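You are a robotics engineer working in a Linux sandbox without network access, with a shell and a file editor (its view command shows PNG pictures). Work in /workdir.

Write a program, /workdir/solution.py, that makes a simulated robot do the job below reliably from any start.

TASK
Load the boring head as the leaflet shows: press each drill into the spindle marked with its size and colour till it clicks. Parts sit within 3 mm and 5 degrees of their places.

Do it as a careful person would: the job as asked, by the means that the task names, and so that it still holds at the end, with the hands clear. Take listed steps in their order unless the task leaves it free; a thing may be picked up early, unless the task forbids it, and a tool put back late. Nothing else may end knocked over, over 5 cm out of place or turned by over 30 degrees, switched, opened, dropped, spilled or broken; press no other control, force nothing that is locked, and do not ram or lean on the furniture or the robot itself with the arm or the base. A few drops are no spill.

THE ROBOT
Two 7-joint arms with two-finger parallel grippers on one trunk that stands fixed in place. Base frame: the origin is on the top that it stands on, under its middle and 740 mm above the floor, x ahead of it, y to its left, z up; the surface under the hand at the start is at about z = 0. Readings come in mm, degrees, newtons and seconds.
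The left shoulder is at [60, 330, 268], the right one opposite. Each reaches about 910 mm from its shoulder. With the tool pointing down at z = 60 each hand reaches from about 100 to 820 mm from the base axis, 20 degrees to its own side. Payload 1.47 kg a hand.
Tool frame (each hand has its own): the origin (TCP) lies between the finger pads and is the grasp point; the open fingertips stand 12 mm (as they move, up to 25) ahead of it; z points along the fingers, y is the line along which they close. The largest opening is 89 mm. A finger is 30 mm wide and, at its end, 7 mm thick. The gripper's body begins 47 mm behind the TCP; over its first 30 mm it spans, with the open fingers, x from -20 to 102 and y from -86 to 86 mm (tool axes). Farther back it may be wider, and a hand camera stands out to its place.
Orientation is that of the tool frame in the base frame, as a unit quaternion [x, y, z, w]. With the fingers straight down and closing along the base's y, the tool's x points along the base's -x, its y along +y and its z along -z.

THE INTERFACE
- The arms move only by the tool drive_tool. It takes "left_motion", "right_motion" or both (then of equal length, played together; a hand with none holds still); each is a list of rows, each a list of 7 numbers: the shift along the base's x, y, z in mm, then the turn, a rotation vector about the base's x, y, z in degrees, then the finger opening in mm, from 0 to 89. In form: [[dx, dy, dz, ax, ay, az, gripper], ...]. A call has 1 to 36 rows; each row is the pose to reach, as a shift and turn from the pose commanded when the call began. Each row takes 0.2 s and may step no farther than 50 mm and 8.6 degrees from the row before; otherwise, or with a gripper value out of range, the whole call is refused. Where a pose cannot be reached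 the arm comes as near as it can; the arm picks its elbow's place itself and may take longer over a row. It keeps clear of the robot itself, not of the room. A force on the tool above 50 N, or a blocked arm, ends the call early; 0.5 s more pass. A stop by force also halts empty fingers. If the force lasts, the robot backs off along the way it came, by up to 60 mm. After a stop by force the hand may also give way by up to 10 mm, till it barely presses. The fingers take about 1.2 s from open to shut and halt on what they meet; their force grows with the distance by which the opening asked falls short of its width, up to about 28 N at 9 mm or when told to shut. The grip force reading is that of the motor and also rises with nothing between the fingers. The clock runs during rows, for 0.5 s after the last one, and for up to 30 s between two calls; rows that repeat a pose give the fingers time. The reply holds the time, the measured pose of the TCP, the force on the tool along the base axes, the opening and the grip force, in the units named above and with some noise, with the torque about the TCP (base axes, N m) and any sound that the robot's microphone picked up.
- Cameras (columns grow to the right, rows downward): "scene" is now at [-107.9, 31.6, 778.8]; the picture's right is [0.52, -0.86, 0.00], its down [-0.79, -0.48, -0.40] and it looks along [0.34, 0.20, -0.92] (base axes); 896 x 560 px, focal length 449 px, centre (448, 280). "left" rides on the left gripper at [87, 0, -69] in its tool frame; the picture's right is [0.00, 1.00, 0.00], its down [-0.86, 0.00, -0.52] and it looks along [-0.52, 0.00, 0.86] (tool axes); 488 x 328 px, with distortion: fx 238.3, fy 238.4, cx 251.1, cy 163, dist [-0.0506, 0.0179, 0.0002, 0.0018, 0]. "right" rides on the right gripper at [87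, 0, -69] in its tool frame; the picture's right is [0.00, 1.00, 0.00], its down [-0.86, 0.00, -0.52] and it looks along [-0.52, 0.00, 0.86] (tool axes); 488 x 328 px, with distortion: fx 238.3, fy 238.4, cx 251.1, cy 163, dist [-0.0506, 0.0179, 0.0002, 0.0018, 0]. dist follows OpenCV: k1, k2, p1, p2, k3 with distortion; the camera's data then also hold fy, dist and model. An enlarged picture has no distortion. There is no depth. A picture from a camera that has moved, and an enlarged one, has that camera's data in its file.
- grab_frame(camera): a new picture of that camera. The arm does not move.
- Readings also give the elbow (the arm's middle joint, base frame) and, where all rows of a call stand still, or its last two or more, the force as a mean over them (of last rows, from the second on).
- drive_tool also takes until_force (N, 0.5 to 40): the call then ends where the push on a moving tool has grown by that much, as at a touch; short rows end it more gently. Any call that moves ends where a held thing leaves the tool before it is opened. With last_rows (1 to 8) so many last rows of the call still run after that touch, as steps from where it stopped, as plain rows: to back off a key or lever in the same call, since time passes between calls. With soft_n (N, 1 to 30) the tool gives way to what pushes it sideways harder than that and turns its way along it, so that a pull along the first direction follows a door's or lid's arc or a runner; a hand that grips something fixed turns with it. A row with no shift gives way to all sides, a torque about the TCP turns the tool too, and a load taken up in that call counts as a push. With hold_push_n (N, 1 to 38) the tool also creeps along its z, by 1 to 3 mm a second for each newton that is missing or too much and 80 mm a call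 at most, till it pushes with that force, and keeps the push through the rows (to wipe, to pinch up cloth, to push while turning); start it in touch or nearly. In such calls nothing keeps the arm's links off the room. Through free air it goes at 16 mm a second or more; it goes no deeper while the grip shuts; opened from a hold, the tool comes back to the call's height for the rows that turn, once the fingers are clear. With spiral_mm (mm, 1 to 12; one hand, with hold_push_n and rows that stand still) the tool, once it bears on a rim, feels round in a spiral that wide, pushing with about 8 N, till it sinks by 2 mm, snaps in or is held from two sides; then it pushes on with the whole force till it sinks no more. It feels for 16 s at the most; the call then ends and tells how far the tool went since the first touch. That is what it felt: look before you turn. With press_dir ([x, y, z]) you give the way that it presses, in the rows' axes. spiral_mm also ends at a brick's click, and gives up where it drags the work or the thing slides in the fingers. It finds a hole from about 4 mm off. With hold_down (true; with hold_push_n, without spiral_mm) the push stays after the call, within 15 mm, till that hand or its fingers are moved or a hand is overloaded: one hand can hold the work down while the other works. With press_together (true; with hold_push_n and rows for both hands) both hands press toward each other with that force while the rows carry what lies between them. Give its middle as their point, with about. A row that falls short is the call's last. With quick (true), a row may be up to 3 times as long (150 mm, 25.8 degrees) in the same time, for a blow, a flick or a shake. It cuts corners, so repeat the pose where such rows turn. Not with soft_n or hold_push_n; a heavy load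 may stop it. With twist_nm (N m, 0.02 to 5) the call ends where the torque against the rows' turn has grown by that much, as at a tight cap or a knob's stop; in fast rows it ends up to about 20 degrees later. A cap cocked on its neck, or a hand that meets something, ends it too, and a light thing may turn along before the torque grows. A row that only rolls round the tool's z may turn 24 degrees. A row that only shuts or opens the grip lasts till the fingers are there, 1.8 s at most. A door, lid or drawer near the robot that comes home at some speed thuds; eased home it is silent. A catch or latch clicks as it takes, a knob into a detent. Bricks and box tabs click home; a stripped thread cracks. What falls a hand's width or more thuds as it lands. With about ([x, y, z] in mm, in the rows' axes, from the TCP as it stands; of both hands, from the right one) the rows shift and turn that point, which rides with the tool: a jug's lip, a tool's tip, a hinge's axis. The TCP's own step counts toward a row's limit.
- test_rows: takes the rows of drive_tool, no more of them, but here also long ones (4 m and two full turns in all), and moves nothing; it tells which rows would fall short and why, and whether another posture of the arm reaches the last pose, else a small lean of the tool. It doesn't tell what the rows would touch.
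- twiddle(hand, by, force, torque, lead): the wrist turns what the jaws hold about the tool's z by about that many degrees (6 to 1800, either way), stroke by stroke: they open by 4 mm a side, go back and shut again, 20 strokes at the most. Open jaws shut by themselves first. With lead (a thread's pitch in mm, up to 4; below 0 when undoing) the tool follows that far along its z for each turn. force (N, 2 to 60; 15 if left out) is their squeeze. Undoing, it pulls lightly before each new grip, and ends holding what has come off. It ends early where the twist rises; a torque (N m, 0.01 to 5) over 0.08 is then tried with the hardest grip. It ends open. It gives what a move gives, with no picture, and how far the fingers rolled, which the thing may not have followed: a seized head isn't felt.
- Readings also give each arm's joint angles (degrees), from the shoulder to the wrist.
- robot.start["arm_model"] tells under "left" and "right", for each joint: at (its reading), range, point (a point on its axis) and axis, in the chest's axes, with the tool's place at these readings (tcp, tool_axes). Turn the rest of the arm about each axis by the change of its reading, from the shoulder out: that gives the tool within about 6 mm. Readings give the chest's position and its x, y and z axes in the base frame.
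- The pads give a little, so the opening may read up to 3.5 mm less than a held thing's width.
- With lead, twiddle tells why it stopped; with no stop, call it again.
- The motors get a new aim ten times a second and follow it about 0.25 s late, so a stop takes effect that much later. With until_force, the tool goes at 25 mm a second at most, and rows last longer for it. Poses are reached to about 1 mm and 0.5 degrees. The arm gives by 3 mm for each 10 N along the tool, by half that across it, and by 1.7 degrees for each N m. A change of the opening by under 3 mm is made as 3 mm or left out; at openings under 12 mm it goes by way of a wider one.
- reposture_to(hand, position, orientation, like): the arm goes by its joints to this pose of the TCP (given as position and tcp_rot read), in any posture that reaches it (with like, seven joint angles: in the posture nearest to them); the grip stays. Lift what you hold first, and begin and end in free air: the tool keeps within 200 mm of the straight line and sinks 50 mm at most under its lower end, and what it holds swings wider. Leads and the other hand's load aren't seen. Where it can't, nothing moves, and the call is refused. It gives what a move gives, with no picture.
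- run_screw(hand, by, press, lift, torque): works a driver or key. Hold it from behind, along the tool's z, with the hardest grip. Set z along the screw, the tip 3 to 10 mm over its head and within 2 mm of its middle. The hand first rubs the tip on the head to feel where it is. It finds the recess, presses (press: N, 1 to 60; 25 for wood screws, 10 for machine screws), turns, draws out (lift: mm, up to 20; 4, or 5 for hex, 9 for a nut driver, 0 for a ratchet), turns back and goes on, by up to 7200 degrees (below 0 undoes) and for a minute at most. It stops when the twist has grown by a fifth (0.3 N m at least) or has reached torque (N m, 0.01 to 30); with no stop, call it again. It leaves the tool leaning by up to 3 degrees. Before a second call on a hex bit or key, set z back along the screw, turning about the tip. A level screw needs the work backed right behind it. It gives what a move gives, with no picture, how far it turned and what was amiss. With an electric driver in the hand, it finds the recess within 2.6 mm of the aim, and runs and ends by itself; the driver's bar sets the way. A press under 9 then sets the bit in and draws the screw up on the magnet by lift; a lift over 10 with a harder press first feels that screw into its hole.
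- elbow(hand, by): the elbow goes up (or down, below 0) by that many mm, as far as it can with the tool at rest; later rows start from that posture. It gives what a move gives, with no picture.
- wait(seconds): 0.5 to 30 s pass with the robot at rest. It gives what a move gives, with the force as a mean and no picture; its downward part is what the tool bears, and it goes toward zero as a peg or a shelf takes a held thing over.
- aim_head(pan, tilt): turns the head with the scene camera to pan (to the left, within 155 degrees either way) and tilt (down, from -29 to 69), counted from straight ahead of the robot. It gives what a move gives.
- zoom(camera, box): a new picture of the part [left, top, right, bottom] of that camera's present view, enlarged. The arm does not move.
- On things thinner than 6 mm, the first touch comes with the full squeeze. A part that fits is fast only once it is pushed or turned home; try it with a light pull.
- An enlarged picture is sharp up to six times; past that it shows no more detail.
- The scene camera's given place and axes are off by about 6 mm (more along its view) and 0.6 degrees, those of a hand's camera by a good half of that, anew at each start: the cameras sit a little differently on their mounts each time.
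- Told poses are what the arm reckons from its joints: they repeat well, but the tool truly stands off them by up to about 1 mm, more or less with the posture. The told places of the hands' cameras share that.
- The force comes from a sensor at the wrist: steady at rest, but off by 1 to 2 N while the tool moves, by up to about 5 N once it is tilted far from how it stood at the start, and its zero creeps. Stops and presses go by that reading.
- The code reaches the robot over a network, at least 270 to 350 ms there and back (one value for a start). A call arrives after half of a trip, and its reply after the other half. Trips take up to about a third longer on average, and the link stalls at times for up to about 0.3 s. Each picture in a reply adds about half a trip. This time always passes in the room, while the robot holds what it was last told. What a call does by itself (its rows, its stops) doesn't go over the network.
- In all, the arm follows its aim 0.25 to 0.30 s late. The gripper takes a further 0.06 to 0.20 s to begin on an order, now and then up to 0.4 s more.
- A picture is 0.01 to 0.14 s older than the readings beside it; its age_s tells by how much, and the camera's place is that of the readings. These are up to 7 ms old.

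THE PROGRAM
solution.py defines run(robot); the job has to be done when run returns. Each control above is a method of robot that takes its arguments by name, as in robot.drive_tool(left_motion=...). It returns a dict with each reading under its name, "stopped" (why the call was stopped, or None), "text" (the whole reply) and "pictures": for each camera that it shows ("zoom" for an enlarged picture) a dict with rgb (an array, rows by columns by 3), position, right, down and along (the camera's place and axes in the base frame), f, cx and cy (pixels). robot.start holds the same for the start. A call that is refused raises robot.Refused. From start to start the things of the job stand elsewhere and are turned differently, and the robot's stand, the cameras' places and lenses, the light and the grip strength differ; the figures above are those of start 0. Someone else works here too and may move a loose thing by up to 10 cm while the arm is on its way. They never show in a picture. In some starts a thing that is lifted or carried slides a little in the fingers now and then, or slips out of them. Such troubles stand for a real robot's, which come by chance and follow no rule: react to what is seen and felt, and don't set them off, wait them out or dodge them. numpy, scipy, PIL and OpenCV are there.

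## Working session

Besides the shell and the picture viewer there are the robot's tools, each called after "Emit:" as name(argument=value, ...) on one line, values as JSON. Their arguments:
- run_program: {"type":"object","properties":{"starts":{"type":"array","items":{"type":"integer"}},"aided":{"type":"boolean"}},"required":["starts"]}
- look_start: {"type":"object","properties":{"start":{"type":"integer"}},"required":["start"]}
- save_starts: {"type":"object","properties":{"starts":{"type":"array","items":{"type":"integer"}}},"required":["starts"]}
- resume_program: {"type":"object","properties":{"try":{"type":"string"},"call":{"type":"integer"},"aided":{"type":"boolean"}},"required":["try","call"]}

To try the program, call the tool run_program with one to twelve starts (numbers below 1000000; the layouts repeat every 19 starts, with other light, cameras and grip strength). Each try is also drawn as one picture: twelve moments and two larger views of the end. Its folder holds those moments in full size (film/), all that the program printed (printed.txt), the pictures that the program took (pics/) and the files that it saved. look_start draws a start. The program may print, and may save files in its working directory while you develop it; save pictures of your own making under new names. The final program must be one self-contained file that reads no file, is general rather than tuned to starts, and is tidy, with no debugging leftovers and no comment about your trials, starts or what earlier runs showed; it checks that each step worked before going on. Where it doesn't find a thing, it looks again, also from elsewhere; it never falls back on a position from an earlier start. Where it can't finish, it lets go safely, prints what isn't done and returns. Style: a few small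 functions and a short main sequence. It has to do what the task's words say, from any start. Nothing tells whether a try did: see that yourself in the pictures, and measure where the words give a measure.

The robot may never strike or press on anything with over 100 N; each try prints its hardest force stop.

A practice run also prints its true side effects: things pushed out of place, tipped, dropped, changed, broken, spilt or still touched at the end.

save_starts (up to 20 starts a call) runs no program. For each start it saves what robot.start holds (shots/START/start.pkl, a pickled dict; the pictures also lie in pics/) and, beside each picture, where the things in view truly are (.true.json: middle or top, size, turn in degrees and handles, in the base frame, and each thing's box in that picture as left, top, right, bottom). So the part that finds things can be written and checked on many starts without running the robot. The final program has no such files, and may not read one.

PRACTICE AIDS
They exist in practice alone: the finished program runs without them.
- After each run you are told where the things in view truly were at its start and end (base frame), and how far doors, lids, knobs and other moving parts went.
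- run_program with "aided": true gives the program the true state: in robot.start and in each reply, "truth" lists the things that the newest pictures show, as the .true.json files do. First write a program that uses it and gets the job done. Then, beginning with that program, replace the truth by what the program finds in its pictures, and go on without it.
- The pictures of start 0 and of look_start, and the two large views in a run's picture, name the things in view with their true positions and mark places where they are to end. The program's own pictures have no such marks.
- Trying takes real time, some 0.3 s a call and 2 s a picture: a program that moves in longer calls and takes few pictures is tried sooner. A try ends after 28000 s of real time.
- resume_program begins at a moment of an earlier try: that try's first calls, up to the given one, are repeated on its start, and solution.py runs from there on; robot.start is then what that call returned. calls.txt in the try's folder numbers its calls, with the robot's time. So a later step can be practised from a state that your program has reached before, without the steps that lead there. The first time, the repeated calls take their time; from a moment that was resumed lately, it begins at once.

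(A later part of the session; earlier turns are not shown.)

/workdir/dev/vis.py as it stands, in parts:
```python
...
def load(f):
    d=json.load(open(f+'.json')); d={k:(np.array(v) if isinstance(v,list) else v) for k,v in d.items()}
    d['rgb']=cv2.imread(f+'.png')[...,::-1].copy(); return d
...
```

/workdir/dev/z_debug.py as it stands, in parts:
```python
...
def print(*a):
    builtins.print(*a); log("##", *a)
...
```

```bash
cd /workdir/dev && cat f_task.py z_debug.py mk.sh
```

```text
# ---------------------------------------------------------------- the job

STATIONS = ([290, -70, 160], [270, 0, 220], [270, -60, 260], [230, -40, 300], [320, -60, 330])


def confirm(drill, views, spread, solids=()):
    """Set the drill's pose to where the views show it, unless the solids hide most of it."""
    if not any(view.shows(drill.spine()[3:], solids).mean() > 0.5 for view in views):
        log("  hidden"); snap(views, drill)  # DEBUG
        return
    before = drill.pose  # DEBUG
    drill.pose = fit(drill.outline, drill.pose, views, spread, (5, 3, 1.5, 0.7), solids)
    log("  confirm", drill.kind.name, step_between(BASE, inv(before) @ drill.pose), round(drill.likeness(views, solids, 0.6), 2)); snap(views, drill)  # DEBUG
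    if drill.likeness(views, solids, 0.6) < 0.55:
        raise Setback(f"the {drill.kind.name} is not where it was expected")


def take(arm, drill, pose, width):
    """Move the open fingers round the drill and shut them on it."""
    arm.move(pose, stride=5, until_force=6)
    arm.grip(0)
    log("  took", arm.side, arm.width, width)  # DEBUG
    if not -4 < arm.width - width < 2.5:
        raise Setback(f"the {arm.side} hand got no proper hold of the {drill.kind.name}")
    arm.note(drill)


def pick(bench, arm, drill, grips, least, turn_over=False):
    """Lift the drill with the best of the grips that the arm can reach; False if it reaches none."""
    grips = sorted(ranked(grips, bench.solids(without=drill), least)[:60],
                   key=lambda grip: sum(norm(step_between(grip.pose, pose)) < 6 for pose in bench.tried))
    if grips:
        arm.other.park(bench.solids())
        arm.grip(36)
    grip = next((grip for grip in grips if arm.come_over(grip.pose, bench.solids(), turn_over)), None)
    if grip is None:
        return False
    log("pick", arm.side, drill.kind.name, place(drill.pose), grip.width, grip.opening, "tilt", round(angle(axis(grip.pose), -Z)), "room", round(clearance(grip.pose, grip.opening, TRUNK + bench.solids(drill), 4), 1))  # DEBUG
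    bench.tried.append(grip.pose)
    bench.loose.remove(drill)
    hold, above = inv(drill.pose) @ grip.pose, grip.pose @ shift(z=-75)
    arm.grip(grip.opening)
    arm.move(above)
    spread = [2, 2, 0, 0, 0, 0] if drill.upright else [0, 2, 2, 4, 0, 0]
    confirm(drill, [arm.photo(drill.spine().mean(0), 55)], spread, bench.supports())
    take(arm, drill, drill.pose @ hold, grip.width)
    for pose, stride in ((shift(z=25) @ arm.aim, 6), (above, 15)):
        arm.line(pose, stride)
        arm.held()
    return True


def put_down(bench, arm, doubt=20):
    """Lay the drill in the hand on a bare place of the table, feeling for it from `doubt` mm above."""
    kind = arm.held().kind
    hold = inv(frame(place(arm.load.pose), axis(arm.load.pose), 0.5 * X - Z))
    by_tip = axis(arm.load.pose)[2] < -0.9
    pitch, height = (30, 18.5) if by_tip else (kind.resting_pitch, 10.5)
    arm.other.park(bench.solids())
    spots = bench.bare[distances(bench.bare, bench.solids() + bench.screen(80)) > 60][:40]
    for turn_over, spot in product((False, True), sorted(spots, key=lambda spot: norm(spot - place(arm.pose)))):
        poses = [frame(spot + height * Z, heading(yaw), Z) @ turn(Y, pitch) @ hold for yaw in range(0, 360, 45)]
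        for pose in sorted(poses, key=arm.turn_to):
            if (clearance(pose, 90, TRUNK + bench.solids()) > 10
                    and arm.travel(shift(z=110) @ pose, bench.solids(), then=pose, turn_over=turn_over)):
                arm.move(shift(z=doubt) @ pose)
                arm.line(shift(z=-3) @ pose, stride=2, until_force=4)
                drill = arm.held()
                log("put down", place(drill.pose))  # DEBUG
                arm.release()
                arm.line(shift(z=130) @ arm.pose, stride=20)
                return drill
    raise Setback(f"there is no place to lay down the {kind.name}")


def meet(bench, turn_over):
    """Hold out the right hand's drill and bring the left hand before its tip; the left one's grip."""
    left, right, solids = bench.left, bench.right, bench.solids()
    left.grip(70)
    for turned, station in product((turn_over, not turn_over), STATIONS):
        drill = Drill(right.load.kind, frame(station, Y + Z, Z))
        offer = drill.pose @ inv(right.load.pose)
        grip = tip_grip(drill, offer[:3, 1] * -np.sign(offer[0, 1]))
        way = dict(goal=grip.pose @ shift(70, 0, -80), solids=solids + drill.solids(), then=grip.pose,
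                   turn_over=turned)
        if left.ends(**way) and right.travel(offer, solids, margin=20) and left.travel(**way):
            return grip
    raise Setback("the hands found no place to meet")


def hand_over(bench, turn_over):
    """Pass the drill from the right hand, which has its shank, to the left."""
    left, right = bench.left, bench.right
    grip = meet(bench, turn_over)
    drill = right.held()
    views = [left.photo(apply(drill.pose, 15 * Z), 45)]
    left.move(grip.pose @ shift(z=-80))
    views.append(left.photo(apply(drill.pose, 15 * Z), 45))
    confirm(drill, views, [3, 1, 3, 0.5, 6, 0])
    right.note(drill)
    left.grip(grip.opening)
    take(left, drill, tip_grip(drill, grip.pose[:3, 0]).pose, grip.width)
    right.release()
    right.move(shift(*(-30 * axis(drill.pose))) @ right.pose @ shift(z=-70), stride=15)
    right.park(bench.solids())


def move_aside(bench, drill, least):
    """Lay the drill in the open with either hand; False if neither gets a grip on it."""
    grips = list(tip_grips(drill, (0, 20)) if drill.upright else any_grips(drill))
    for turn_over, arm in product((False, True), (bench.right, bench.left)):
        if pick(bench, arm, drill, grips, least, turn_over):
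            bench.inspect(put_down(bench, arm))
            return True
    return False


def fetch(bench, seated):
    """Get a drill for the seat into the left hand, its shank pointing out and the wrist set for that seat."""
    kind, seat = seated.kind, tip_grip(seated, Y).pose
    turn_over = not bench.left.ends(shift(z=110) @ seat, [], then=seat, margin=0)
    for _ in range(5):
        drills = sorted((drill for drill in bench.loose if drill.kind is kind), key=lambda drill: not drill.upright)
        if not drills:
            raise Setback(f"no {kind.name} was found")
        for drill in drills:
            if not drill.upright and pick(bench, bench.right, drill, shank_grips(drill), 2):
                return hand_over(bench, turn_over)
            if drill.upright and any(pick(bench, bench.left, drill, tip_grips(drill), 1, turned)
                                     for turned in (turn_over, not turn_over)):
                return
        beside = [other for other in bench.loose if other not in drills
                  and distances(other.spine(), drills[0].solids()).min() < 40]
        if not any(move_aside(bench, drill, least) for least in (1, -1.5) for drill in drills + beside):
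            break
    raise Setback(f"the fingers found no room round the {kind.name}")


def push_till_click(arm, lowest, most_force):
    """Push down in small steps, yielding sideways, till the drill has clicked and bears on its seat."""
    for _ in range(24):
        if place(arm.pose)[2] < lowest or arm.force[2] > (18 if arm.heard_click else most_force):
            break
        arm.line(shift(*(0.06 * arm.force[:2]), -1.5) @ arm.aim)
        log("     push", round(place(arm.pose)[2] - lowest, 1), arm.force, arm.heard_click)  # DEBUG
    log("  pushed", arm.heard_click, round(place(arm.pose)[2] - lowest, 1), arm.force)  # DEBUG
    arm.line(shift(z=0.3 * max(0, arm.force[2])) @ arm.aim)


def over_spindle(bench, seated):
    """Bring the left hand over a seat, the fingers across the row of spindles."""
    bench.right.park(bench.solids())
    for turn_over, side in product((False, True), (-1, 1)):
        grip = tip_grip(seated, side * bench.head[:3, 1])
        if bench.left.come_over(grip.pose, bench.solids(), turn_over, heights=(110,)):
            return grip
    raise Setback("the left hand found no way to the spindle")


def insert(bench, number, seated):
    """Feel the drill in the left hand into the spindle, push it down and let go."""
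    arm = bench.left
    over_spindle(bench, seated)
    drill = arm.held()
    drill.pose = frame(place(drill.pose), axis(drill.pose), arm.pose[:3, 0])
    confirm(drill, [arm.photo(apply(drill.pose, 22 * Z), 44, blockers=[])], [0.3, 0.3, 3, 0.5, 1, 0])
    arm.note(drill)
    goal = frame(place(seated.pose), Z, drill.pose[:3, 0]) @ inv(drill.pose) @ arm.pose
    shank = -SHANK_END - COLLAR
    arm.move(shift(z=shank + 8) @ goal)
    arm.heard_click = False
    arm.line(goal, stride=1.5, until_force=6)
    log("  insert", number, "left over", place(arm.pose) - place(goal), arm.reply["left_ft_force"])  # DEBUG
    if place(arm.pose)[2] - place(goal)[2] > shank - 5:
        arm.line(arm.aim, rest=10, hold_push_n=10, spiral_mm=6)
    if place(arm.held().pose)[2] - place(seated.pose)[2] > shank - 7:
        raise Setback(f"the {drill.kind.name} did not go into its spindle")
    push_till_click(arm, place(goal)[2] - 4, 30)
    bench.inserted[number] = seated
    arm.release()
    arm.move(shift(z=80) @ goal, stride=15)


def press_home(bench, seated):
    """Press with shut fingers on a twist drill's collar, or on top of a borer."""
    arm, kind = bench.left, seated.kind
    arm.grip(36)
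    pose = over_spindle(bench, seated).pose
    shoulder = kind.tip if kind.cutter > SHANK_RADIUS else COLLAR
    pose[2, 3] = place(seated.pose)[2] + shoulder + fingertips(5)
    arm.move(shift(z=16) @ pose)
    arm.grip(0)
    arm.line(pose, stride=1.5, until_force=6)
    push_till_click(arm, place(pose)[2] - 4, 40)
    arm.grip(36)
    arm.move(shift(z=75) @ pose, stride=15)


def free_hands(bench):
    """Draw both hands back from the work and lay down what they hold."""
    for arm in (bench.left, bench.right):
        if arm.opening == 0:
            arm.line(arm.aim, rest=5)
            if arm.load is None or arm.width < 2:
                arm.release()
        if arm.room(arm.joints, [TABLE, *bench.solids(), *arm.other.solids()]) < 70:
            arm.line(arm.pose @ shift(z=-90), stride=15)
    for arm in (bench.left, bench.right):
        if arm.load:
            arm.load_width = arm.width
            put_down(bench, arm, doubt=60)


def get_ready(bench):
    """Move the arms to the sides and find how their cameras sit."""
    for arm in (bench.left, bench.right):
        x, _, z = place(arm.pose)
        arm.line(shift(min(0, 350 - x), 0, 380 - z) @ arm.pose)
    for arm in (bench.left, bench.right):
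        arm.park([])
        for _ in range(4):
            if arm.calibrate():
                break
            log("recalibrate", arm.side)  # DEBUG
            arm.line(shift(15, 0, 10) @ arm.pose @ turn(Y, -10), rest=2)


def load_spindle(bench, number, kind):
    """Carry out one step of the leaflet, starting afresh after a setback; True once it has clicked."""
    for attempt in range(10):
        try:
            if attempt or not bench.loose:
                free_hands(bench)
                bench.survey()
            if number not in bench.inserted:
                seated = Drill(kind, bench.head @ shift(*(SPINDLES[number] + COLLAR * Z)))
                fetch(bench, seated)
                insert(bench, number, seated)
            if not bench.left.heard_click:
                press_home(bench, bench.inserted[number])
            if bench.left.heard_click:
                return True
        except Setback as setback:
            print(f"Spindle {number + 1}: {setback}.")
    return False


def run(robot):
    bench = Bench(robot)
    get_ready(bench)
    steps = list(LEAFLET)
    while steps and load_spindle(bench, *steps[0]):
        steps.pop(0)
    try:
        free_hands(bench)
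        for arm in (bench.left, bench.right):
            arm.park(bench.solids())
    except Setback as setback:
        print(f"At the end, {setback}.")
    for number, kind in steps:
        print(f"Not done: the {kind.name} is not home in spindle {number + 1}.")
    if not steps:
        print("All seven drills are home.")


import sys, builtins
np.set_printoptions(precision=1, suppress=True, linewidth=200, legacy='1.25')
_n = [0]
def yaw(T): return round(np.degrees(np.arctan2(T[1, 0], T[0, 0])), 1)
def log(*a):
    with open("log.txt", "a") as f: builtins.print(*a, file=f)
def print(*a):
    builtins.print(*a); log("##", *a)
def trace(arm, k):
    r = arm.reply
    extra = [l for l in r['text'].split('\n') if l and not l.startswith(('left_', 'right_', 'chest', 'head pan', 'time', 'stops so far')) and 'joints allow' not in l]
    if extra or r['stopped'] or k.get('off', 0) > 10 or k.get('err', 0) > 12:
        log("    t", r['time'], arm.side, place(arm.pose), 'F', r[arm.side + '_ft_force'], 'w', arm.width, {a: b for a, b in k.items() if 'motion' not in a}, 'STOP' if r['stopped'] else '', [e.split('; the commanded')[0][:200] for e in extra])
def snap(views, drill):
    ims = []
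    for v in views:
        im = v.picture['rgb'].copy()
        for u in v.project(moved(drill.pose, drill.outline(apply(inv(drill.pose), place(v.pose))))[:, :3]):
            cv2.circle(im, tuple(int(round(a * 8)) for a in np.clip(u, -999, 3000)), 8, (0, 255, 0), -1, cv2.LINE_AA, 3)
        _n[0] += 1; cv2.putText(im, str(_n[0]), (5, 20), 0, .7, (255, 255, 0), 2); cv2.imwrite(f"c{_n[0]:03d}.jpg", im[..., ::-1])
    log("    pic", _n[0])
#!/bin/bash
cd /workdir/dev; cat [a-f]_*.py > lib.py
if [ "$1" = debug ]; then cat lib.py z_debug.py > ../solution.py; fi
if [ "$1" = final ]; then grep -v '# DEBUG' lib.py > ../solution.py; fi
```

```bash
cd /workdir/runs && grep -v '^    go\|push \|  pic' 019_start63/log.txt | cut -c1-220 | head -150
```

```text
leaflet [509.5  93.6 132.3] 1.3
head [220.  139.9  -0.1] -0.1 [(1.0, 1.0), (1.0, 1.0)]
block [ 249.4 -165.6    0. ] 2.2 [(0.92529565, 1.0), (0.88474524, 0.9516129032258065)]
wide [('black 35 ', 1.07, [274.0, -283.0, 11.0]), ('black 35 ', 1.01, [261.0, -273.0, 38.0]), ('black 5 m', 1.0, [127.0, -32.0, 11.0]), ('red 5 mm ', 0.98, [229.0, -332.0, 12.0]), ('red 5 mm ', 0.97, [258.0, 4.0, 20.0]),
  seen black 35 mm borer 1.02 [ 284.2 -280.4   12.1] [1.  0.3 0. ] True
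  seen red 5 mm drill 1.0 [ 225.  -327.9   10.6] [-0.7  0.7  0. ] True
  seen red 15 mm borer 0.83 [ 335.5 -176.6    9.9] [ 0.6 -0.8 -0. ] False
  seen red 5 mm drill 1.0 [ 224.8 -328.1   11.5] [-0.7  0.7  0. ] True
  seen black 35 mm borer 0.99 [ 285.  -280.6   14.2] [0.9 0.3 0.2] True
  seen red 15 mm borer 0.97 [ 335.3 -177.3   10.2] [ 0.6 -0.8  0. ] True
  seen black 5 mm drill 1.0 [129.9 -26.7  11.1] [0.5 0.8 0. ] True
  seen red 5 mm drill 1.0 [250.6   6.   20.4] [-1.   0.3  0. ] True
  seen black 8 mm drill 0.81 [ 274.6 -114.2   54.6] [-0. -0.  1.] False
  seen red 5 mm drill 0.99 [250.6   5.7  20.4] [-1.   0.3 -0. ] True
  seen black 8 mm drill 0.77 [ 274.5 -114.2   54.8] [ 0. -0.  1.] False
  seen red 15 mm borer 1.0 [ 335.2 -176.9   10.5] [ 0.6 -0.8 -0. ] True
  seen black 8 mm drill 0.81 [ 274.2 -114.1   54.3] [ 0. -0.  1.] True
  seen black 8 mm drill 0.8 [ 219.9 -141.1   54.4] [ 0. -0.  1.] False
  seen red 5 mm drill 1.0 [251.2   4.3  18. ] [-1.   0.3  0. ] True
  seen red 15 mm borer 0.99 [ 335.5 -177.2   10.8] [ 0.6 -0.8 -0. ] True
  seen black 5 mm drill 0.95 [130.5 -28.7  10.3] [ 0.5  0.8 -0. ] True
  seen black 8 mm drill 0.82 [ 220.5 -141.7   54.6] [ 0. -0.  1.] True
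  seen black 8 mm drill 0.81 [ 274.5 -114.6   54.7] [-0. -0.  1.] True
pick left black 8 mm drill [ 220.5 -141.6   40.1] 20.0 36.0 tilt 0 room 6.7
  confirm black 8 mm drill [ 1.   0.9  0.  -0.  -0.  -0. ] 0.82
  took left 19.5 20.0
  REFUSED left [ 55.  44.  30.  74. 158. -68. 146.] [ 85. -35. -34. 143. 160. -69. 154.] [220. 236. 231.]
  confirm black 8 mm drill [-0.2  0.2  0.2 -0.1  0.1  0. ] 0.89
    t 177.0 left [219.9 236.3 126. ] F [0.5, 0.4, -0.7] w 19.5 {'until_force': 6, 'err': 4.9} STOP ['stopped in row 17 (left hand): the force on the tool changed by as much as was asked']
  insert 0 left over [0.5 0.5 4.9] [0.5, 0.4, -0.7]
    t 184.7 left [220.2 236.2 120.7] F [-1.1, 2.4, 9.2] w 19.5 {'err': 3.8}  ['heard: snap']
  pushed True 3.2 [-1.6  1.8 19.3]
pick left black 8 mm drill [ 274.5 -114.6   40.2] 20.0 36.0 tilt 0 room 6.8
  confirm black 8 mm drill [ 0.7  1.4 -0.   0.   0.  -0. ] 0.83
  took left 19.8 20.0
  confirm black 8 mm drill [-0.   0.4 -0.4 -0.1  0.1  0. ] 0.92
    t 221.8 left [219.8 107.4 135.4] F [0.1, 0.5, 0.6] w 19.8 {'until_force': 6, 'err': 14.1} STOP ['stopped in row 11 (left hand): the force on the tool changed by as much as was asked']
  insert 4 left over [ 0.1 -0.2 14.1] [0.1, 0.5, 0.6]
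    t 224.8 left [220.1 107.4 124.6] F [0.3, -0.6, 0.6] w 19.8 {'hold_push_n': 10, 'spiral_mm': 6, 'err': 10.8} STOP ['the left tool went since the first touch: [0.1, 0.0, -10.8]', 'stopped in row 11 (left hand): it sank
    t 232.4 left [220.2 107.3 120.6] F [-3.4, 2.3, 11.4] w 19.8 {'err': 5.1}  ['heard: snap']
  pushed True 2.6 [-3.7  7.2 20.9]
pick right red 5 mm drill [ 229.2 -332.9   11.5] 10.0 22.0 tilt 12 room 24.2
  confirm red 5 mm drill [-0.   1.3  0.9  0.1 -0.   0. ] 1.0
  took right 9.6 10.0
  confirm red 5 mm drill [-1.8 -0.1 -0.2 -0.5 -2.4 -0. ] 0.95
  took left 19.5 20.0
  confirm red 5 mm drill [-0.1 -0.1 -0.  -0.1 -0.4 -0. ] 0.81
    t 298.7 left [219.8 203.3 126.5] F [-0.3, -0.1, 0.3] w 19.5 {'until_force': 6, 'err': 5.7} STOP ['stopped in row 17 (left hand): the force on the tool changed by as much as was asked']
  insert 1 left over [-0.1 -0.3  5.7] [-0.3, -0.1, 0.3]
    t 306.4 left [220.1 203.3 121.5] F [-2.3, 0.8, 9.6] w 19.5 {'err': 4.2}  ['heard: snap']
  pushed True 4.1 [-6.5  2.9 20. ]
pick right red 5 mm drill [257.4   2.7  18. ] 10.0 22.0 tilt 0 room 4.1
  confirm red 5 mm drill [-0.   1.9  0.3 -0.1  0.  -0. ] 1.0
  took right 9.9 10.0
    t 334.9 right [284.   -2.3  62.3] F [0.5, 0.5, 0.4] w 0.0 {'err': 0.5} STOP ['stopped in row 6 (right hand): the held thing left the tool']
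## Spindle 4: the red 5 mm drill slipped out of the right hand.
leaflet [509.8  93.1 132.3] 1.3
wide [('black 35 ', 1.07, [274.0, -283.0, 11.0]), ('black 5 m', 1.0, [127.0, -32.0, 11.0]), ('red 5 mm ', 0.99, [255.0, 2.0, 21.0]), ('red 15 mm', 0.98, [331.0, -169.0, 11.0]), ('red 5 mm ', 0.98, [246.0, 2.0, 41.0]), ('
  seen red 5 mm drill 1.0 [250.2   3.1  19. ] [-1.   0.2 -0. ] True
  seen black 5 mm drill 0.98 [130.9 -27.1   9.5] [0.5 0.8 0. ] True
pick right red 5 mm drill [256.5   1.6  19. ] 10.0 22.0 tilt 0 room 5.2
  confirm red 5 mm drill [ 0.   0.2 -0.4 -0.4  0.   0. ] 1.0
  took right 9.6 10.0
  confirm red 5 mm drill [-1.4 -0.4  1.3 -0.5 -0.4  0. ] 0.94
  took left 19.5 20.0
  confirm red 5 mm drill [ 0.  -0.1 -2.5 -0.1 -0.5 -0. ] 0.73
    t 430.0 left [220.1 139.2 127.6] F [0.4, 0.0, 0.6] w 19.5 {'until_force': 6, 'err': 4.7} STOP ['stopped in row 18 (left hand): the force on the tool changed by as much as was asked']
  insert 3 left over [ 0.4 -0.2  4.7] [0.4, 0.0, 0.6]
    t 441.5 left [220.  139.  121.1] F [-0.4, 2.6, 12.9] w 19.5 {'err': 7.3}  ['heard: snap']
  pushed True 2.2 [-2.1  5.3 19.6]
pick right black 5 mm drill [127.3 -32.5   9.5] 10.0 22.0 tilt 12 room 5.7
  confirm black 5 mm drill [0.  0.  0.3 0.6 0.  0. ] 0.98
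  took right 9.6 10.0
  confirm black 5 mm drill [-0.6 -1.1  0.2 -0.3  1.  -0. ] 0.88
  took left 19.5 20.0
  confirm black 5 mm drill [-0.1  0.2  0.   0.6 -0.1 -0. ] 0.94
    t 506.8 left [220.3 171.2 131.9] F [0.4, -0.1, -0.3] w 19.5 {'until_force': 6, 'err': 10.5} STOP ['stopped in row 13 (left hand): the force on the tool changed by as much as was asked']
  insert 2 left over [ 0.6 -0.1 10.5] [0.4, -0.1, -0.3]
    t 519.6 left [220.4 171.2 121.5] F [-1.0, 0.3, 9.5] w 19.5 {'err': 4.7}  ['heard: snap']
  pushed True 3.2 [-4.9  3.9 19.8]
pick right red 15 mm borer [ 330.1 -169.5   11.1] 20.0 32.0 tilt 0 room 4.0
  confirm red 15 mm borer [ 0.  -0.3 -0.2  0.9  0.  -0. ] 0.98
  took right 19.5 20.0
    t 557.7 right [ 409.2 -268.8   29.7] F [0.4, 0.1, 0.5] w 19.5 {'until_force': 4, 'err': 3.4} STOP ['stopped in row 13 (right hand): the force on the tool changed by as much as was asked']
put down [ 400.1 -260.1   10.9]
  seen red 15 mm borer 1.0 [ 406.8 -267.    10.2] [ 0.7 -0.7 -0. ] True
  seen black 35 mm borer 0.88 [ 284.7 -280.8   12.7] [0.9 0.3 0.2] False
pick right red 15 mm borer [ 400.1 -260.2   10.6] 10.0 22.0 tilt 0 room 21.4
  confirm red 15 mm borer [-0.  -0.5 -0.1 -0.  -0.   0. ] 1.0
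  took right 9.6 10.0
  confirm red 15 mm borer [-1.3  0.4 -1.2  0.4 -0.9 -0. ] 0.96
  took left 19.5 20.0
  confirm red 15 mm borer [-0.4 -0.2  0.2 -0.  -0.5 -0. ] 0.82
    t 623.6 left [220.2  75.3 135.2] F [0.0, 0.6, 0.0] w 19.5 {'until_force': 6, 'err': 14.5} STOP ['stopped in row 11 (left hand): the force on the tool changed by as much as was asked']
  insert 5 left over [ 0.1 -0.1 14.5] [0.0, 0.6, 0.0]
    t 627.3 left [219.7  76.4 123.8] F [0.9, -0.2, 0.8] w 19.5 {'hold_push_n': 10, 'spiral_mm': 6, 'err': 11.5} STOP ['the left tool went since the first touch: [-0.6, 0.9, -11.4]', 'stopped in row 11 (left hand): it san
    t 633.6 left [220.   76.5 120.3] F [-2.0, 1.5, 9.4] w 19.5 {'err': 4.1}  ['heard: snap']
  pushed True 2.8 [-1.7  6.6 19.4]
pick right black 35 mm borer [ 274.1 -283.7   12.2] 79.0 89 tilt 20 room 5.1
  confirm black 35 mm borer [-0.  -0.3  0.2  0.2  0.  -0. ] 1.08
  took right 80.3 79.0
    t 666.2 right [ 284.7 -276.3   49.2] F [2.5, 0.6, 1.7] w 48.3 {'err': 1.2} STOP ['stopped in row 6 (right hand): the held thing left the tool']
## Spindle 7: the black 35 mm borer slipped out of the right hand.
    t 679.0 right [ 412.2 -255.    48.2] F [0.3, 0.3, 0.7] w 11.2 {'until_force': 4, 'err': 29.8} STOP ['stopped in row 19 (right hand): the force on the tool changed by as much as was asked']
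put down [ 400.4 -259.9   37.4]
leaflet [509.9  93.1 132.3] 1.3
block [ 239.3 -165.8    0. ] -3.1 [(0.99961996, 1.0), (1.0, 0.9596774193548387)]
wide [('black 35 ', 1.12, [368.0, -282.0, 11.0]), ('black 35 ', 0.67, [616.0, 362.0, 10.0]), ('black 35 ', 0.65, [219.0, 256.0, 79.0]), ('black 5 m', 0.62, [244.0, 112.0, 78.0])]
  seen black 35 mm borer 1.06 [ 378.5 -281.4   12.9] [1.  0.  0.1] True
pick right black 35 mm borer [ 367.1 -281.4   11.4] 10.0 22.0 tilt 0 room 38.1
  confirm black 35 mm borer [ 0.  -0.3  0.4  0.1  0.  -0. ] 1.04
  took right 9.9 10.0
    t 739.2 right [ 340.5 -281.1   52.6] F [1.0, -0.2, 0.0] w 0.0 {'err': 0.4} STOP ['stopped in row 6 (right hand): the held thing left the tool']
## Spindle 7: the black 35 mm borer slipped out of the right hand.
leaflet [509.3  92.8 132.3] 1.4
wide [('black 35 ', 1.11, [365.0, -282.0, 11.0]), ('black 35 ', 0.67, [218.0, 256.0, 79.0]), ('black 35 ', 0.65, [616.0, 362.0, 10.0]), ('black 5 m', 0.57, [244.0, 112.0, 78.0]), ('red 15 mm', 0.55, [595.0, 386.0, 10.0])
  seen black 35 mm borer 1.06 [ 375.6 -281.5   13.2] [1.  0.  0.1] True
pick right black 35 mm borer [ 364.2 -281.7   11.9] 10.0 22.0 tilt 0 room 30.9
  confirm black 35 mm borer [-0.  -0.4  0.1 -0.3  0.  -0. ] 1.01
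  took right 9.9 10.0
    t 790.3 right [ 309.  -104.9  170.3] F [1.0, 0.2, 0.5] w 0.0 {'off': 36.0} STOP ['stopped (right hand): the held thing left the tool']
## Spindle 7: the black 35 mm borer slipped out of the right hand.
leaflet [509.3  92.9 132.3] 1.3
wide [('black 35 ', 0.68, [616.0, 362.0, 10.0]), ('black 35 ', 0.66, [219.0, 256.0, 79.0]), ('black 5 m', 0.57, [244.0, 112.0, 78.0]), ('red 5 mm ', 0.55, [596.0, 395.0, 11.0])]
    t 818.8 left [613.3 406.1 153. ] F [0.6, -0.1, -0.3] w 89.0 {'err': 46.8} STOP ['stopped in row 3 (left hand): the force on the tool passed its limit at 88 N (the readings are from after the stop)']
    t 866.2 left [622.7 424.5 151.4] F [-1.5, -0.4, 0.4] w 89.0 {'err': 34.0} STOP ['stopped in row 4 (left hand): the force on the tool passed its limit at 77 N (the readings are from after the stop)']
wide []
wide []
wide [('black 35 ', 0.59, [244.0, 111.0, 81.0])]
wide [('black 5 m', 0.64, [235.0, 265.0, 72.0]), ('black 8 m', 0.61, [370.0, -33.0, 7.0])]
wide [('black 5 m', 0.61, [192.0, 290.0, 12.0])]
wide []
wide []
wide []
wide [('black 8 m', 0.58, [571.0, -373.0, 9.0])]
## Spindle 7: no black 35 mm borer was found.
leaflet [509.4  92.9 132.3] 1.3
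wide [('black 35 ', 0.71, [616.0, 362.0, 10.0]), ('black 5 m', 0.62, [244.0, 112.0, 78.0]), ('black 8 m', 0.58, [183.0, 263.0, 79.0]), ('black 5 m', 0.57, [203.0, 260.0, 77.0]), ('red 15 mm', 0.55, [595.0, 388.0, 10.0])]
    t 1042.1 left [613.7 405.5 153.1] F [-2.1, 0.4, 0.9] w 89.0 {'err': 46.4} STOP ['stopped in row 3 (left hand): the force on the tool passed its limit at 92 N (the readings are from after the stop)']
    t 1096.4 left [616.3 429.3 148.6] F [-0.9, -0.3, -0.2] w 89.0 {'err': 26.0} STOP ['stopped in row 4 (left hand): the force on the tool passed its limit at 88 N (the readings are from after the stop)']
wide []
wide []
wide [('black 35 ', 0.58, [246.0, 113.0, 79.0])]
wide [('black 5 m', 0.69, [373.0, -32.0, 8.0]), ('black 5 m', 0.62, [234.0, 265.0, 72.0])]
wide [('black 5 m', 0.59, [189.0, 260.0, 82.0])]
wide []
wide []
wide []
wide [('black 8 m', 0.57, [572.0, -373.0, 8.0])]
## Spindle 7: no black 35 mm borer was found.
```

```bash
cd /workdir/runs && grep -v '^    go\|push \|  pic' 019_start70/log.txt | cut -c1-200 | head -120; cat ../dev/mock.py ../dev/rd.py ../dev/ed.py
```

```text
leaflet [467.9  24.7 132.3] 3.8
head [169.9 139.8  -0.4] 0.0 [(1.0, 1.0), (1.0, 1.0)]
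block [ 170.2 -149.3    0. ] 0.2 [(0.78962314, 1.0), (0.84760237, 0.9516129032258065)]
wide [('black 35 ', 1.13, [29.0, -170.0, 9.0]), ('red 15 mm', 1.0, [182.0, -297.0, 10.0]), ('red 5 mm ', 1.0, [107.0, -29.0, 11.0]), ('black 5 m', 0.99, [255.0, -120.0, 12.0]), ('black 8 m', 0.84, [14
  seen black 35 mm borer 0.98 [  35.1 -178.2   14. ] [ 0.5 -0.8  0.1] True
  seen red 5 mm drill 0.82 [ 142.6 -224.5   46.5] [ 0. -0.  1.] False
  seen red 15 mm borer 1.0 [ 187.2 -289.4   10.2] [ 0.7  0.7 -0. ] True
  seen red 5 mm drill 0.91 [ 142.9 -224.5   46.5] [-0. -0.  1.] False
  seen red 5 mm drill 1.0 [114.8 -30.5  11.1] [ 1.  -0.2 -0. ] True
  seen black 8 mm drill 0.81 [197.9 -99.9  54.5] [ 0. -0.  1.] False
  seen black 8 mm drill 0.79 [ 142.9 -124.9   54.6] [ 0. -0.  1.] False
  seen black 5 mm drill 0.97 [ 251.9 -127.1   10.8] [-0.5 -0.9  0. ] True
  seen black 8 mm drill 0.72 [197.4 -99.7  54.3] [ 0. -0.  1.] True
  seen black 35 mm borer 1.06 [  33.8 -178.8   11.6] [ 0.5 -0.8  0.2] True
  seen black 5 mm drill 0.94 [ 251.6 -126.     9.8] [-0.5 -0.8  0. ] True
  seen red 5 mm drill 0.89 [ 141.9 -223.9   46.5] [ 0. -0.  1.] True
  seen black 8 mm drill 0.86 [ 141.6 -124.2   54.1] [0. 0. 1.] True
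  seen black 8 mm drill 0.83 [196.6 -98.9  54.3] [-0.  0.  1.] True
  seen red 5 mm drill 0.77 [ 204.2 -264.5   11.6] [-0.6 -0.8  0. ] True
    t 135.0 right [ 567.2 -504.6  157.9] F [-4.2, 1.7, 2.7] w 88.5 {'err': 83.6} STOP ['stopped in row 3 (right hand): the force on the tool passed its limit at 68 N (the readings are from after the s
    t 138.4 right [ 565.7 -536.2  155.7] F [0.5, 1.0, 0.1] w 87.1 {'err': 102.9} STOP ['stopped in row 2 (right hand): the force on the tool passed its limit at 64 N (the readings are from after the s
    t 142.4 right [ 584.2 -493.3  154.5] F [-0.2, 0.3, 0.6] w 88.8 {'err': 61.9} STOP ['stopped in row 3 (right hand): the force on the tool passed its limit at 105 N (the readings are from after the 
    t 146.3 right [ 594.4 -500.1  153. ] F [-0.3, 0.8, 0.8] w 88.8 {'err': 41.8} STOP ['stopped in row 4 (right hand): the force on the tool passed its limit at 53 N (the readings are from after the s
  seen black 5 mm drill 1.0 [ 251.5 -125.9   10.2] [-0.5 -0.9  0. ] True
  seen red 5 mm drill 0.95 [114.  -29.7  10.6] [ 1.  -0.2 -0. ] False
  seen black 8 mm drill 0.87 [ 141.5 -123.8   54.6] [-0.  0.  1.] False
  seen black 8 mm drill 0.79 [196.2 -98.8  54.9] [-0. -0.  1.] True
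  seen red 15 mm borer 0.96 [ 186.2 -289.     9.8] [ 0.7  0.8 -0. ] True
  seen red 5 mm drill 0.8 [ 142.1 -224.    46.8] [ 0. -0.  1.] True
  TEST left hand would fall short: row 1, 2, 3, 4, 5, 6 (row 1: the arm would meet the other arm; short by 25.0 mm and 0.0 degrees; another posture of the arm reaches the last pose)
pick left black 8 mm drill [ 141.6 -124.3   39.6] 20.0 36.0 tilt 0 room 6.2
  confirm black 8 mm drill [ 1.4 -0.5  0.  -0.   0.  -0. ] 0.81
  took left 19.6 20.0
## Spindle 1: the left hand found no way to the spindle.
  REFUSED left [ 39.  48.  75.  83. 134. -84. 144.] [ 76. -48.   0. 131.  53.   0. 148.] [211. -31. 697.]
  REFUSED left [ 53.  -0.  42. 107.  94. -42. 147.] [ 76. -48.   0. 131.  53.   0. 148.] [211. -31. 697.]
    t 228.2 left [300.2   1.4  26.9] F [0.3, 0.3, 0.8] w 19.6 {'until_force': 4, 'err': 1.2} STOP ['stopped in row 33 (left hand): the force on the tool changed by as much as was asked']
put down [299.8  19.5  16.6]
leaflet [455.5  29.  132.3] 3.8
wide [('black 35 ', 1.13, [29.0, -170.0, 9.0]), ('black 8 m', 1.0, [299.0, 12.0, 10.0]), ('red 5 mm ', 1.0, [107.0, -29.0, 11.0]), ('red 15 mm', 1.0, [182.0, -297.0, 10.0]), ('black 5 m', 1.0, [256.0,
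  seen black 5 mm drill 0.95 [ 252.4 -126.7    9.6] [-0.5 -0.9  0. ] False
  seen black 8 mm drill 0.91 [299.7  -3.9   9.7] [-0. -1. -0.] True
pick left black 8 mm drill [196.3 -98.7  40.4] 20.0 36.0 tilt 0 room 6.9
  confirm black 8 mm drill [ 1.5 -1.4  0.   0.   0.  -0. ] 0.82
  took left 19.6 20.0
## Spindle 1: the left hand found no way to the spindle.
  REFUSED left [ 48.  30.  39.  83. 160. -74. 148.] [ 69. -48.   0. 131.  53.   0. 130.] [257.  -9. 697.]
    t 302.3 left [257.3  -8.7 697.5] F [0.1, 0.1, 0.3] w 19.6 {'off': 126.0}  []
  REFUSED left [ 83. -40. -13. 103. 170. -19.   4.] [  48.   38.   25.   98. -119.   32.  122.] [ 347. -327.  139.]
  REFUSED left [ 83. -40. -13. 103. 170. -19.   4.] [ 66.  -1.   6. 101.  25.   7.  63.] [ 285. -285.  580.]
  REFUSED left [ 60.  -1.  12. 101.  26.   6.  62.] [  48.   38.   25.   98. -119.   32.  122.] [ 347. -327.  139.]
  REFUSED left [ 60.  -1.  12. 101.  26.   6.  62.] [ 54.  18.  19. 100. -47.  19.  92.] [ 295. -334.  321.]
  REFUSED left [ 62.   8.   9. 100.  -8.  13.  76.] [ 54.  18.  19. 100. -47.  19.  92.] [ 295. -334.  321.]
put down [ 380.5 -341.1   17.1]
leaflet [455.7  29.1 132.3] 3.8
wide [('black 35 ', 1.13, [29.0, -170.0, 9.0]), ('black 8 m', 1.0, [299.0, 12.0, 10.0]), ('red 15 mm', 1.0, [182.0, -297.0, 10.0]), ('red 5 mm ', 1.0, [107.0, -29.0, 11.0]), ('black 5 m', 0.99, [256.0
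  seen black 8 mm drill 0.96 [ 364.4 -324.2   10. ] [-0.7  0.7 -0. ] True
pick right black 8 mm drill [299.8  10.6   9.9] 10.0 22.0 tilt 0 room 38.2
  confirm black 8 mm drill [ 0.  -1.1  0.3 -0.4 -0.  -0. ] 0.92
  took right 10.1 10.0
  confirm black 8 mm drill [-0.3 -0.1  0.7  0.6  0.4  0. ] 0.78
  took left 19.6 20.0
## Spindle 1: the left hand found no way to the spindle.
## Spindle 1: there is no place to lay down the black 8 mm drill.
## Spindle 1: there is no place to lay down the black 8 mm drill.
## Spindle 1: there is no place to lay down the black 8 mm drill.
## Spindle 1: there is no place to lay down the black 8 mm drill.
## Spindle 1: there is no place to lay down the black 8 mm drill.
## Spindle 1: there is no place to lay down the black 8 mm drill.
## Spindle 1: there is no place to lay down the black 8 mm drill.
## At the end, there is no place to lay down the black 8 mm drill.
## Not done: the black 8 mm drill is not home in spindle 1.
## Not done: the black 8 mm drill is not home in spindle 5.
## Not done: the red 5 mm drill is not home in spindle 2.
## Not done: the red 5 mm drill is not home in spindle 4.
## Not done: the black 5 mm drill is not home in spindle 3.
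## Not done: the red 15 mm borer is not home in spindle 6.
## Not done: the black 35 mm borer is not home in spindle 7.
import pickle,sys
import lib
from lib import *
lib.log=lambda *a:print(*a); lib.trace=lambda *a:None; lib.snap=lambda *a:None; lib.yaw=lambda T:round(np.degrees(np.arctan2(T[1,0],T[0,0])),1)
np.set_printoptions(precision=1,suppress=True,linewidth=200)
class R:
    Refused=KeyError
    start=pickle.load(open('../shots/0/start.pkl','rb'))
def setj(arm,j,w=20):
    j=np.array(j,float); T=arm.chain.forward(j)[0]; s=arm.side
    arm.reply={s+'_joint angles':j,s+'_position':place(T),s+'_tcp_rot':Rotation.from_matrix(T[:3,:3]).as_quat(),s+'_grip_width':w}; arm.aim=T
def world(head,block,leaf):
    b=Bench(R); b.head=shift(*head); b.block=shift(*block[:2])@turn(Z,block[2]); b.leaflet=shift(*leaf[:2])@turn(Z,leaf[2])@shift(-67.4)
    setj(b.left,Arm.PARKED); setj(b.right,Arm.PARKED); return b
from mock import *
import json,glob,os
def pic(f):
    d=json.load(open(f[:-4]+'.json')); d['rgb']=cv2.imread(f)[...,::-1].copy(); return d
class Run:
    def __init__(s,name):
        s.dir=glob.glob(f'/workdir/runs/{name}*')[0]
        s.files={int(os.path.basename(f).split('_')[0]):f for f in glob.glob(s.dir+'/pics/*_zoom.png')}
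        s.ns=sorted(s.files); s.cor={}
        s.t=dict(zip(s.ns,[float(l.split()[1]) for l in open(s.dir+'/calls.txt') if l[0].isdigit() and 'zoom' in l]))
        for side,ns in (('left',s.ns[:2]),('right',s.ns[2:4])):
            a=Arm(R,side); vs=[View(pic(s.files[n]),BASE,[]) for n in ns]; pose=vs[0].pose@inv(a.mount)
            seen=fit(finger_outline,pose,vs,[4,4,4,.4,.4,.4],(9,5,3,1.5,.8,.4))
            s.cor[side]=inv(vs[0].pose)@pose@inv(seen)@vs[0].pose; s.mount=a.mount
    def view(s,n,side=None): return View(pic(s.files[n]),s.cor.get(side,BASE),[])
    def after(s,t,k=1): return [n for n in s.ns if s.t[n]>t][:k]
def draw(v,ds,name=None):
    im=v.picture['rgb'].copy()
    for d in ds:
        for u in v.project(moved(d.pose,d.outline(apply(inv(d.pose),place(v.pose))))[:,:3]):
            cv2.circle(im,tuple(int(round(a*8)) for a in np.clip(u,-999,3000)),6,(0,255,0),-1,cv2.LINE_AA,3)
    if name: cv2.imwrite(name,im[...,::-1])
    return im
import re
def sub(f,a,b,cnt=1):
    s=open(f).read(); assert s.count(a)>=1,(f,a); assert cnt!=1 or s.count(a)==1,(f,a,s.count(a)); open(f,'w').write(s.replace(a,b))
def fn(f,name,new):
    """replace a def/class (any indent) by new text"""
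    s=open(f).read(); ms=list(re.finditer(r'^( *)(def|class) '+name+r'\b',s,re.M)); assert len(ms)==1,(name,len(ms)); m=ms[0]; ind=len(m.group(1))
    e=re.compile(r'\n+(?= {0,%d}[^ \n)])|\n*\Z'%ind).search(s,m.end())
    open(f,'w').write(s[:m.start()]+(new.strip('\n')+s[e.start():] if new else s[e.end():]))
```

```bash
cd /workdir && python3 - <<'E'
import json,glob
for s in range(19):
    th={}
    for f in glob.glob(f'shots/{s}/pics/*.true.json'):
        d=json.load(open(f))
        if s==0 and 'scene' in f: print(json.dumps(d)[:1800])
        for t in (d if isinstance(d,list) else d.get('things',d)):
            if isinstance(t,dict): th[t['name']]=t
    print(s,[(k[:14],[round(x) for x in v.get('middle',v.get('top'))]) for k,v in th.items() if 'drill' not in k or 'block' in k])
E
ls runs/019_start63 runs/019_start63/film | head -60
```

```text
{"time_s": 0.0, "things": [{"name": "thick drill", "centre": [198.0, 16.0, 55.0], "size": [20.0, 20.0, 85.0], "yaw": -89.0, "tilt": 0, "foot_top_z": [12.0, 97.0], "box": [544, 297, 560, 317]}, {"name": "thin drill", "centre": [346.0, 58.0, 10.0], "size": [20.0, 20.0, 69.0], "yaw": -125.0, "tilt": 90, "foot_top_z": [0.0, 20.0], "box": [552, 227, 572, 258]}, {"name": "thin drill", "centre": [171.0, -115.0, 10.0], "size": [20.0, 20.0, 69.0], "yaw": -79.0, "tilt": 90, "foot_top_z": [0.0, 20.0], "box": [590, 358, 631, 375]}, {"name": "thin drill", "centre": [331.0, -63.0, 10.0], "size": [20.0, 20.0, 69.0], "yaw": 4.0, "tilt": 90, "foot_top_z": [0.0, 20.0], "box": [611, 261, 626, 294]}, {"name": "thick drill", "centre": [253.0, 42.0, 55.0], "size": [20.0, 20.0, 85.0], "yaw": -89.0, "tilt": 0, "foot_top_z": [12.0, 97.0], "box": [544, 263, 560, 285]}, {"name": "cam borer", "centre": [305.0, 119.0, 10.0], "size": [20.0, 20.0, 75.0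], "yaw": 76.0, "tilt": 94, "foot_top_z": [-4.0, 24.0], "box": [505, 233, 541, 255]}, {"name": "hinge borer", "centre": [107.0, -73.0, 13.0], "size": [35.0, 34.0, 79.0], "yaw": 14.0, "tilt": 82, "foot_top_z": [-9.0, 35.0], "box": [547, 376, 597, 402]}, {"name": "boring head leaflet", "centre": [513.0, 134.0, 133.0], "size": [420.0, 193.0, 265.0], "yaw": -93.0, "tilt": 0, "foot_top_z": [0.0, 265.0], "box": [453, 15, 731, 250]}, {"name": "drill block", "centre": [226.0, -9.0, 15.0], "size": [200.0, 104.0, 30.0], "yaw": -89.0, "tilt": 0, "foot_top_z": [0.0, 30.0], "box": [503, 257, 634, 363]}, {"name": "torch", "centre": [490.0, -280.0, 22.0], "size": [167.0, 44.0, 44.0], "yaw": -110.0, "tilt": 0, "foot_top_z": [0.0, 44.0], "handles": [[497.0, -258.0, 18.0]], "box": [719, 230, 813, 303]}, {"name": "chuck box", "centre": [610.0, -210.0, 25.0], "size": [120.
runs/019_start63:
c001.jpg
c002.jpg
c003.jpg
c004.jpg
c005.jpg
c006.jpg
c007.jpg
c008.jpg
c009.jpg
c010.jpg
c011.jpg
c012.jpg
c013.jpg
c014.jpg
c015.jpg
c016.jpg
c017.jpg
c018.jpg
c019.jpg
c020.jpg
c021.jpg
c022.jpg
c023.jpg
c024.jpg
c025.jpg
calls.txt
film
film.png
log.txt
pics
printed.txt
solution.py

runs/019_start63/film:
00_0s.png
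01_72s.png
02_162s.png
03_315s.png
04_483s.png
05_725s.png
06_947s.png
07_1138s.png
08_1395s.png
09_1829s.png
10_2189s.png
11_2483s.pngTraceback (most recent call last):
  File "<stdin>", line 9, in <module>
TypeError: 'NoneType' object is not iterable
```

```bash
cd /workdir && python3 - <<'E'
import json,glob
for s in range(19):
    th={}
    for f in glob.glob(f'shots/{s}/pics/*.true.json'):
        d=json.load(open(f))
        for t in d['things']: th[(t['name'],tuple(t['centre']))]=t
    print(s,[(k[0][-10:],[round(x) for x in v['centre'][:2]]) for k,v in th.items() if k[0] in('boring head','drill block','boring head leaflet','chuck box')], ' DR',[(k[0][:5],[round(x) for x in v['centre']]) for k,v in th.items() if k[0].endswith(('drill','borer'))])
E
```

```text
0 [('ad leaflet', [513, 134]), ('rill block', [226, -9]), ('chuck box', [610, -210])]  DR [('thick', [198, 16, 55]), ('thin ', [346, 58, 10]), ('thin ', [171, -115, 10]), ('thin ', [331, -63, 10]), ('thick', [253, 42, 55]), ('cam b', [305, 119, 10]), ('hinge', [107, -73, 13])]
1 [('ad leaflet', [547, 121]), ('rill block', [244, -114]), ('chuck box', [610, -310])]  DR [('thick', [211, -96, 55]), ('thin ', [340, -195, 10]), ('thin ', [188, 40, 18]), ('thin ', [217, -250, 10]), ('thick', [258, -59, 55]), ('cam b', [121, 4, 10]), ('hinge', [147, -150, 13])]
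2 [('ad leaflet', [448, 230]), ('rill block', [220, 0]), ('chuck box', [610, -210])]  DR [('thick', [193, 25, 55]), ('thin ', [286, 57, 10]), ('thin ', [152, 144, 10]), ('thin ', [131, -18, 10]), ('thick', [248, 50, 55]), ('cam b', [320, -82, 10]), ('hinge', [127, 42, 13])]
3 [('rill block', [274, 39]), ('ad leaflet', [589, 297]), ('chuck box', [660, -160])]  DR [('thick', [248, 65, 55]), ('thin ', [155, 31, 10]), ('thin ', [324, -88, 10]), ('thin ', [298, 195, 18]), ('thick', [304, 88, 55]), ('cam b', [396, 112, 10]), ('hinge', [196, -74, 13])]
4 [('ad leaflet', [626, 110]), ('rill block', [230, -64])]  DR [('thick', [204, -37, 55]), ('thin ', [301, -21, 10]), ('thin ', [416, 64, 10]), ('thin ', [345, 67, 10]), ('thick', [261, -17, 55]), ('cam b', [265, 101, 12]), ('hinge', [148, -180, 13])]
5 [('ad leaflet', [510, 21]), ('rill block', [270, -100]), ('chuck box', [660, -310])]  DR [('thick', [242, -75, 55]), ('thin ', [154, -80, 10]), ('thin ', [309, -246, 10]), ('thin ', [198, -117, 10]), ('thick', [297, -50, 55]), ('cam b', [166, -19, 10]), ('hinge', [282, 47, 21])]
6 [('ad leaflet', [533, 94]), ('rill block', [249, -165]), ('chuck box', [610, -360])]  DR [('thick', [221, -141, 55]), ('thin ', [225, -328, 10]), ('thin ', [131, -27, 10]), ('thin ', [252, 6, 18]), ('thick', [275, -114, 55]), ('cam b', [336, -176, 10]), ('hinge', [285, -280, 13])]
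7 [('ad leaflet', [503, 131]), ('chuck box', [610, -210])]  DR [('thick', [193, 25, 55]), ('thin ', [315, 66, 10]), ('thin ', [106, 6, 10]), ('thin ', [104, -85, 10]), ('thick', [248, 50, 55]), ('cam b', [297, -134, 10]), ('hinge', [292, -14, 13])]
8 [('ad leaflet', [581, -42]), ('rill block', [320, -150])]  DR [('thick', [293, -125, 55]), ('thin ', [195, -188, 10]), ('thin ', [197, -80, 10]), ('thin ', [329, -35, 10]), ('thick', [348, -100, 55]), ('cam b', [240, -138, 10]), ('hinge', [392, -82, 13])]
9 [('ad leaflet', [452, 106]), ('rill block', [159, -86])]  DR [('thick', [128, -65, 55]), ('thin ', [248, -35, 10]), ('thin ', [230, -81, 10]), ('thin ', [237, 14, 10]), ('thick', [178, -32, 55]), ('cam b', [261, -121, 10]), ('hinge', [131, 35, 13])]
10 [('ad leaflet', [623, 27]), ('rill block', [233, -103])]  DR [('thick', [202, -84, 55]), ('thin ', [437, -69, 10]), ('thin ', [296, -87, 10]), ('thin ', [416, -243, 10]), ('thick', [251, -49, 55]), ('cam b', [354, -303, 10]), ('hinge', [169, -231, 13])]
11 [('ad leaflet', [492, 131]), ('chuck box', [610, -260]), ('rill block', [220, -50])]  DR [('thick', [192, -25, 55]), ('thin ', [172, 68, 10]), ('thin ', [257, 65, 10]), ('thin ', [119, 13, 10]), ('thick', [248, 0, 55]), ('cam b', [336, -40, 10]), ('hinge', [309, -142, 13])]
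12 [('ad leaflet', [538, 74]), ('rill block', [218, -147])]  DR [('thick', [203, -113, 55]), ('thin ', [317, -139, 10]), ('thin ', [318, -316, 10]), ('thin ', [177, -33, 10]), ('thick', [263, -112, 55]), ('cam b', [121, -51, 10]), ('hinge', [85, -110, 13])]
13 [('ad leaflet', [482, 26]), ('chuck box', [560, -360]), ('rill block', [170, -150])]  DR [('thick', [142, -125, 55]), ('thin ', [142, -225, 47]), ('thin ', [252, -127, 10]), ('thin ', [115, -31, 10]), ('thick', [197, -100, 55]), ('cam b', [186, -290, 10]), ('hinge', [35, -179, 13])]
14 [('ad leaflet', [495, 128]), ('rill block', [205, -64])]  DR [('thick', [180, -37, 55]), ('thin ', [322, -211, 10]), ('thin ', [141, -21, 10]), ('thin ', [298, -4, 10]), ('thick', [237, -17, 55]), ('cam b', [121, -140, 10]), ('hinge', [102, -183, 13])]
15 [('ad leaflet', [510, 250]), ('rill block', [241, 86]), ('chuck box', [610, -160])]  DR [('thick', [212, 109, 55]), ('thin ', [114, 70, 10]), ('thin ', [315, -8, 10]), ('thin ', [313, 102, 10]), ('thick', [265, 137, 55]), ('cam b', [326, 55, 10]), ('hinge', [117, -46, 13])]
16 [('ad leaflet', [505, 132]), ('rill block', [270, -100])]  DR [('thick', [242, -75, 55]), ('thin ', [147, -10, 10]), ('thin ', [156, -204, 10]), ('thin ', [377, -161, 10]), ('thick', [297, -50, 55]), ('cam b', [284, -243, 10]), ('hinge', [347, -18, 13])]
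17 [('rill block', [333, -49]), ('ad leaflet', [574, 96]), ('chuck box', [660, -260])]  DR [('thick', [316, -16, 55]), ('thin ', [363, -164, 10]), ('thin ', [172, -181, 10]), ('thin ', [187, -125, 10]), ('thick', [376, -12, 55]), ('cam b', [173, 75, 10]), ('hinge', [276, -168, 13])]
18 [('rill block', [343, -74]), ('ad leaflet', [598, 132]), ('chuck box', [660, -310])]  DR [('thick', [314, -52, 55]), ('thin ', [183, -251, 10]), ('thin ', [238, -219, 10]), ('thin ', [186, 25, 10]), ('thick', [367, -23, 55]), ('cam b', [248, -264, 10]), ('hinge', [345, 65, 13])]
```

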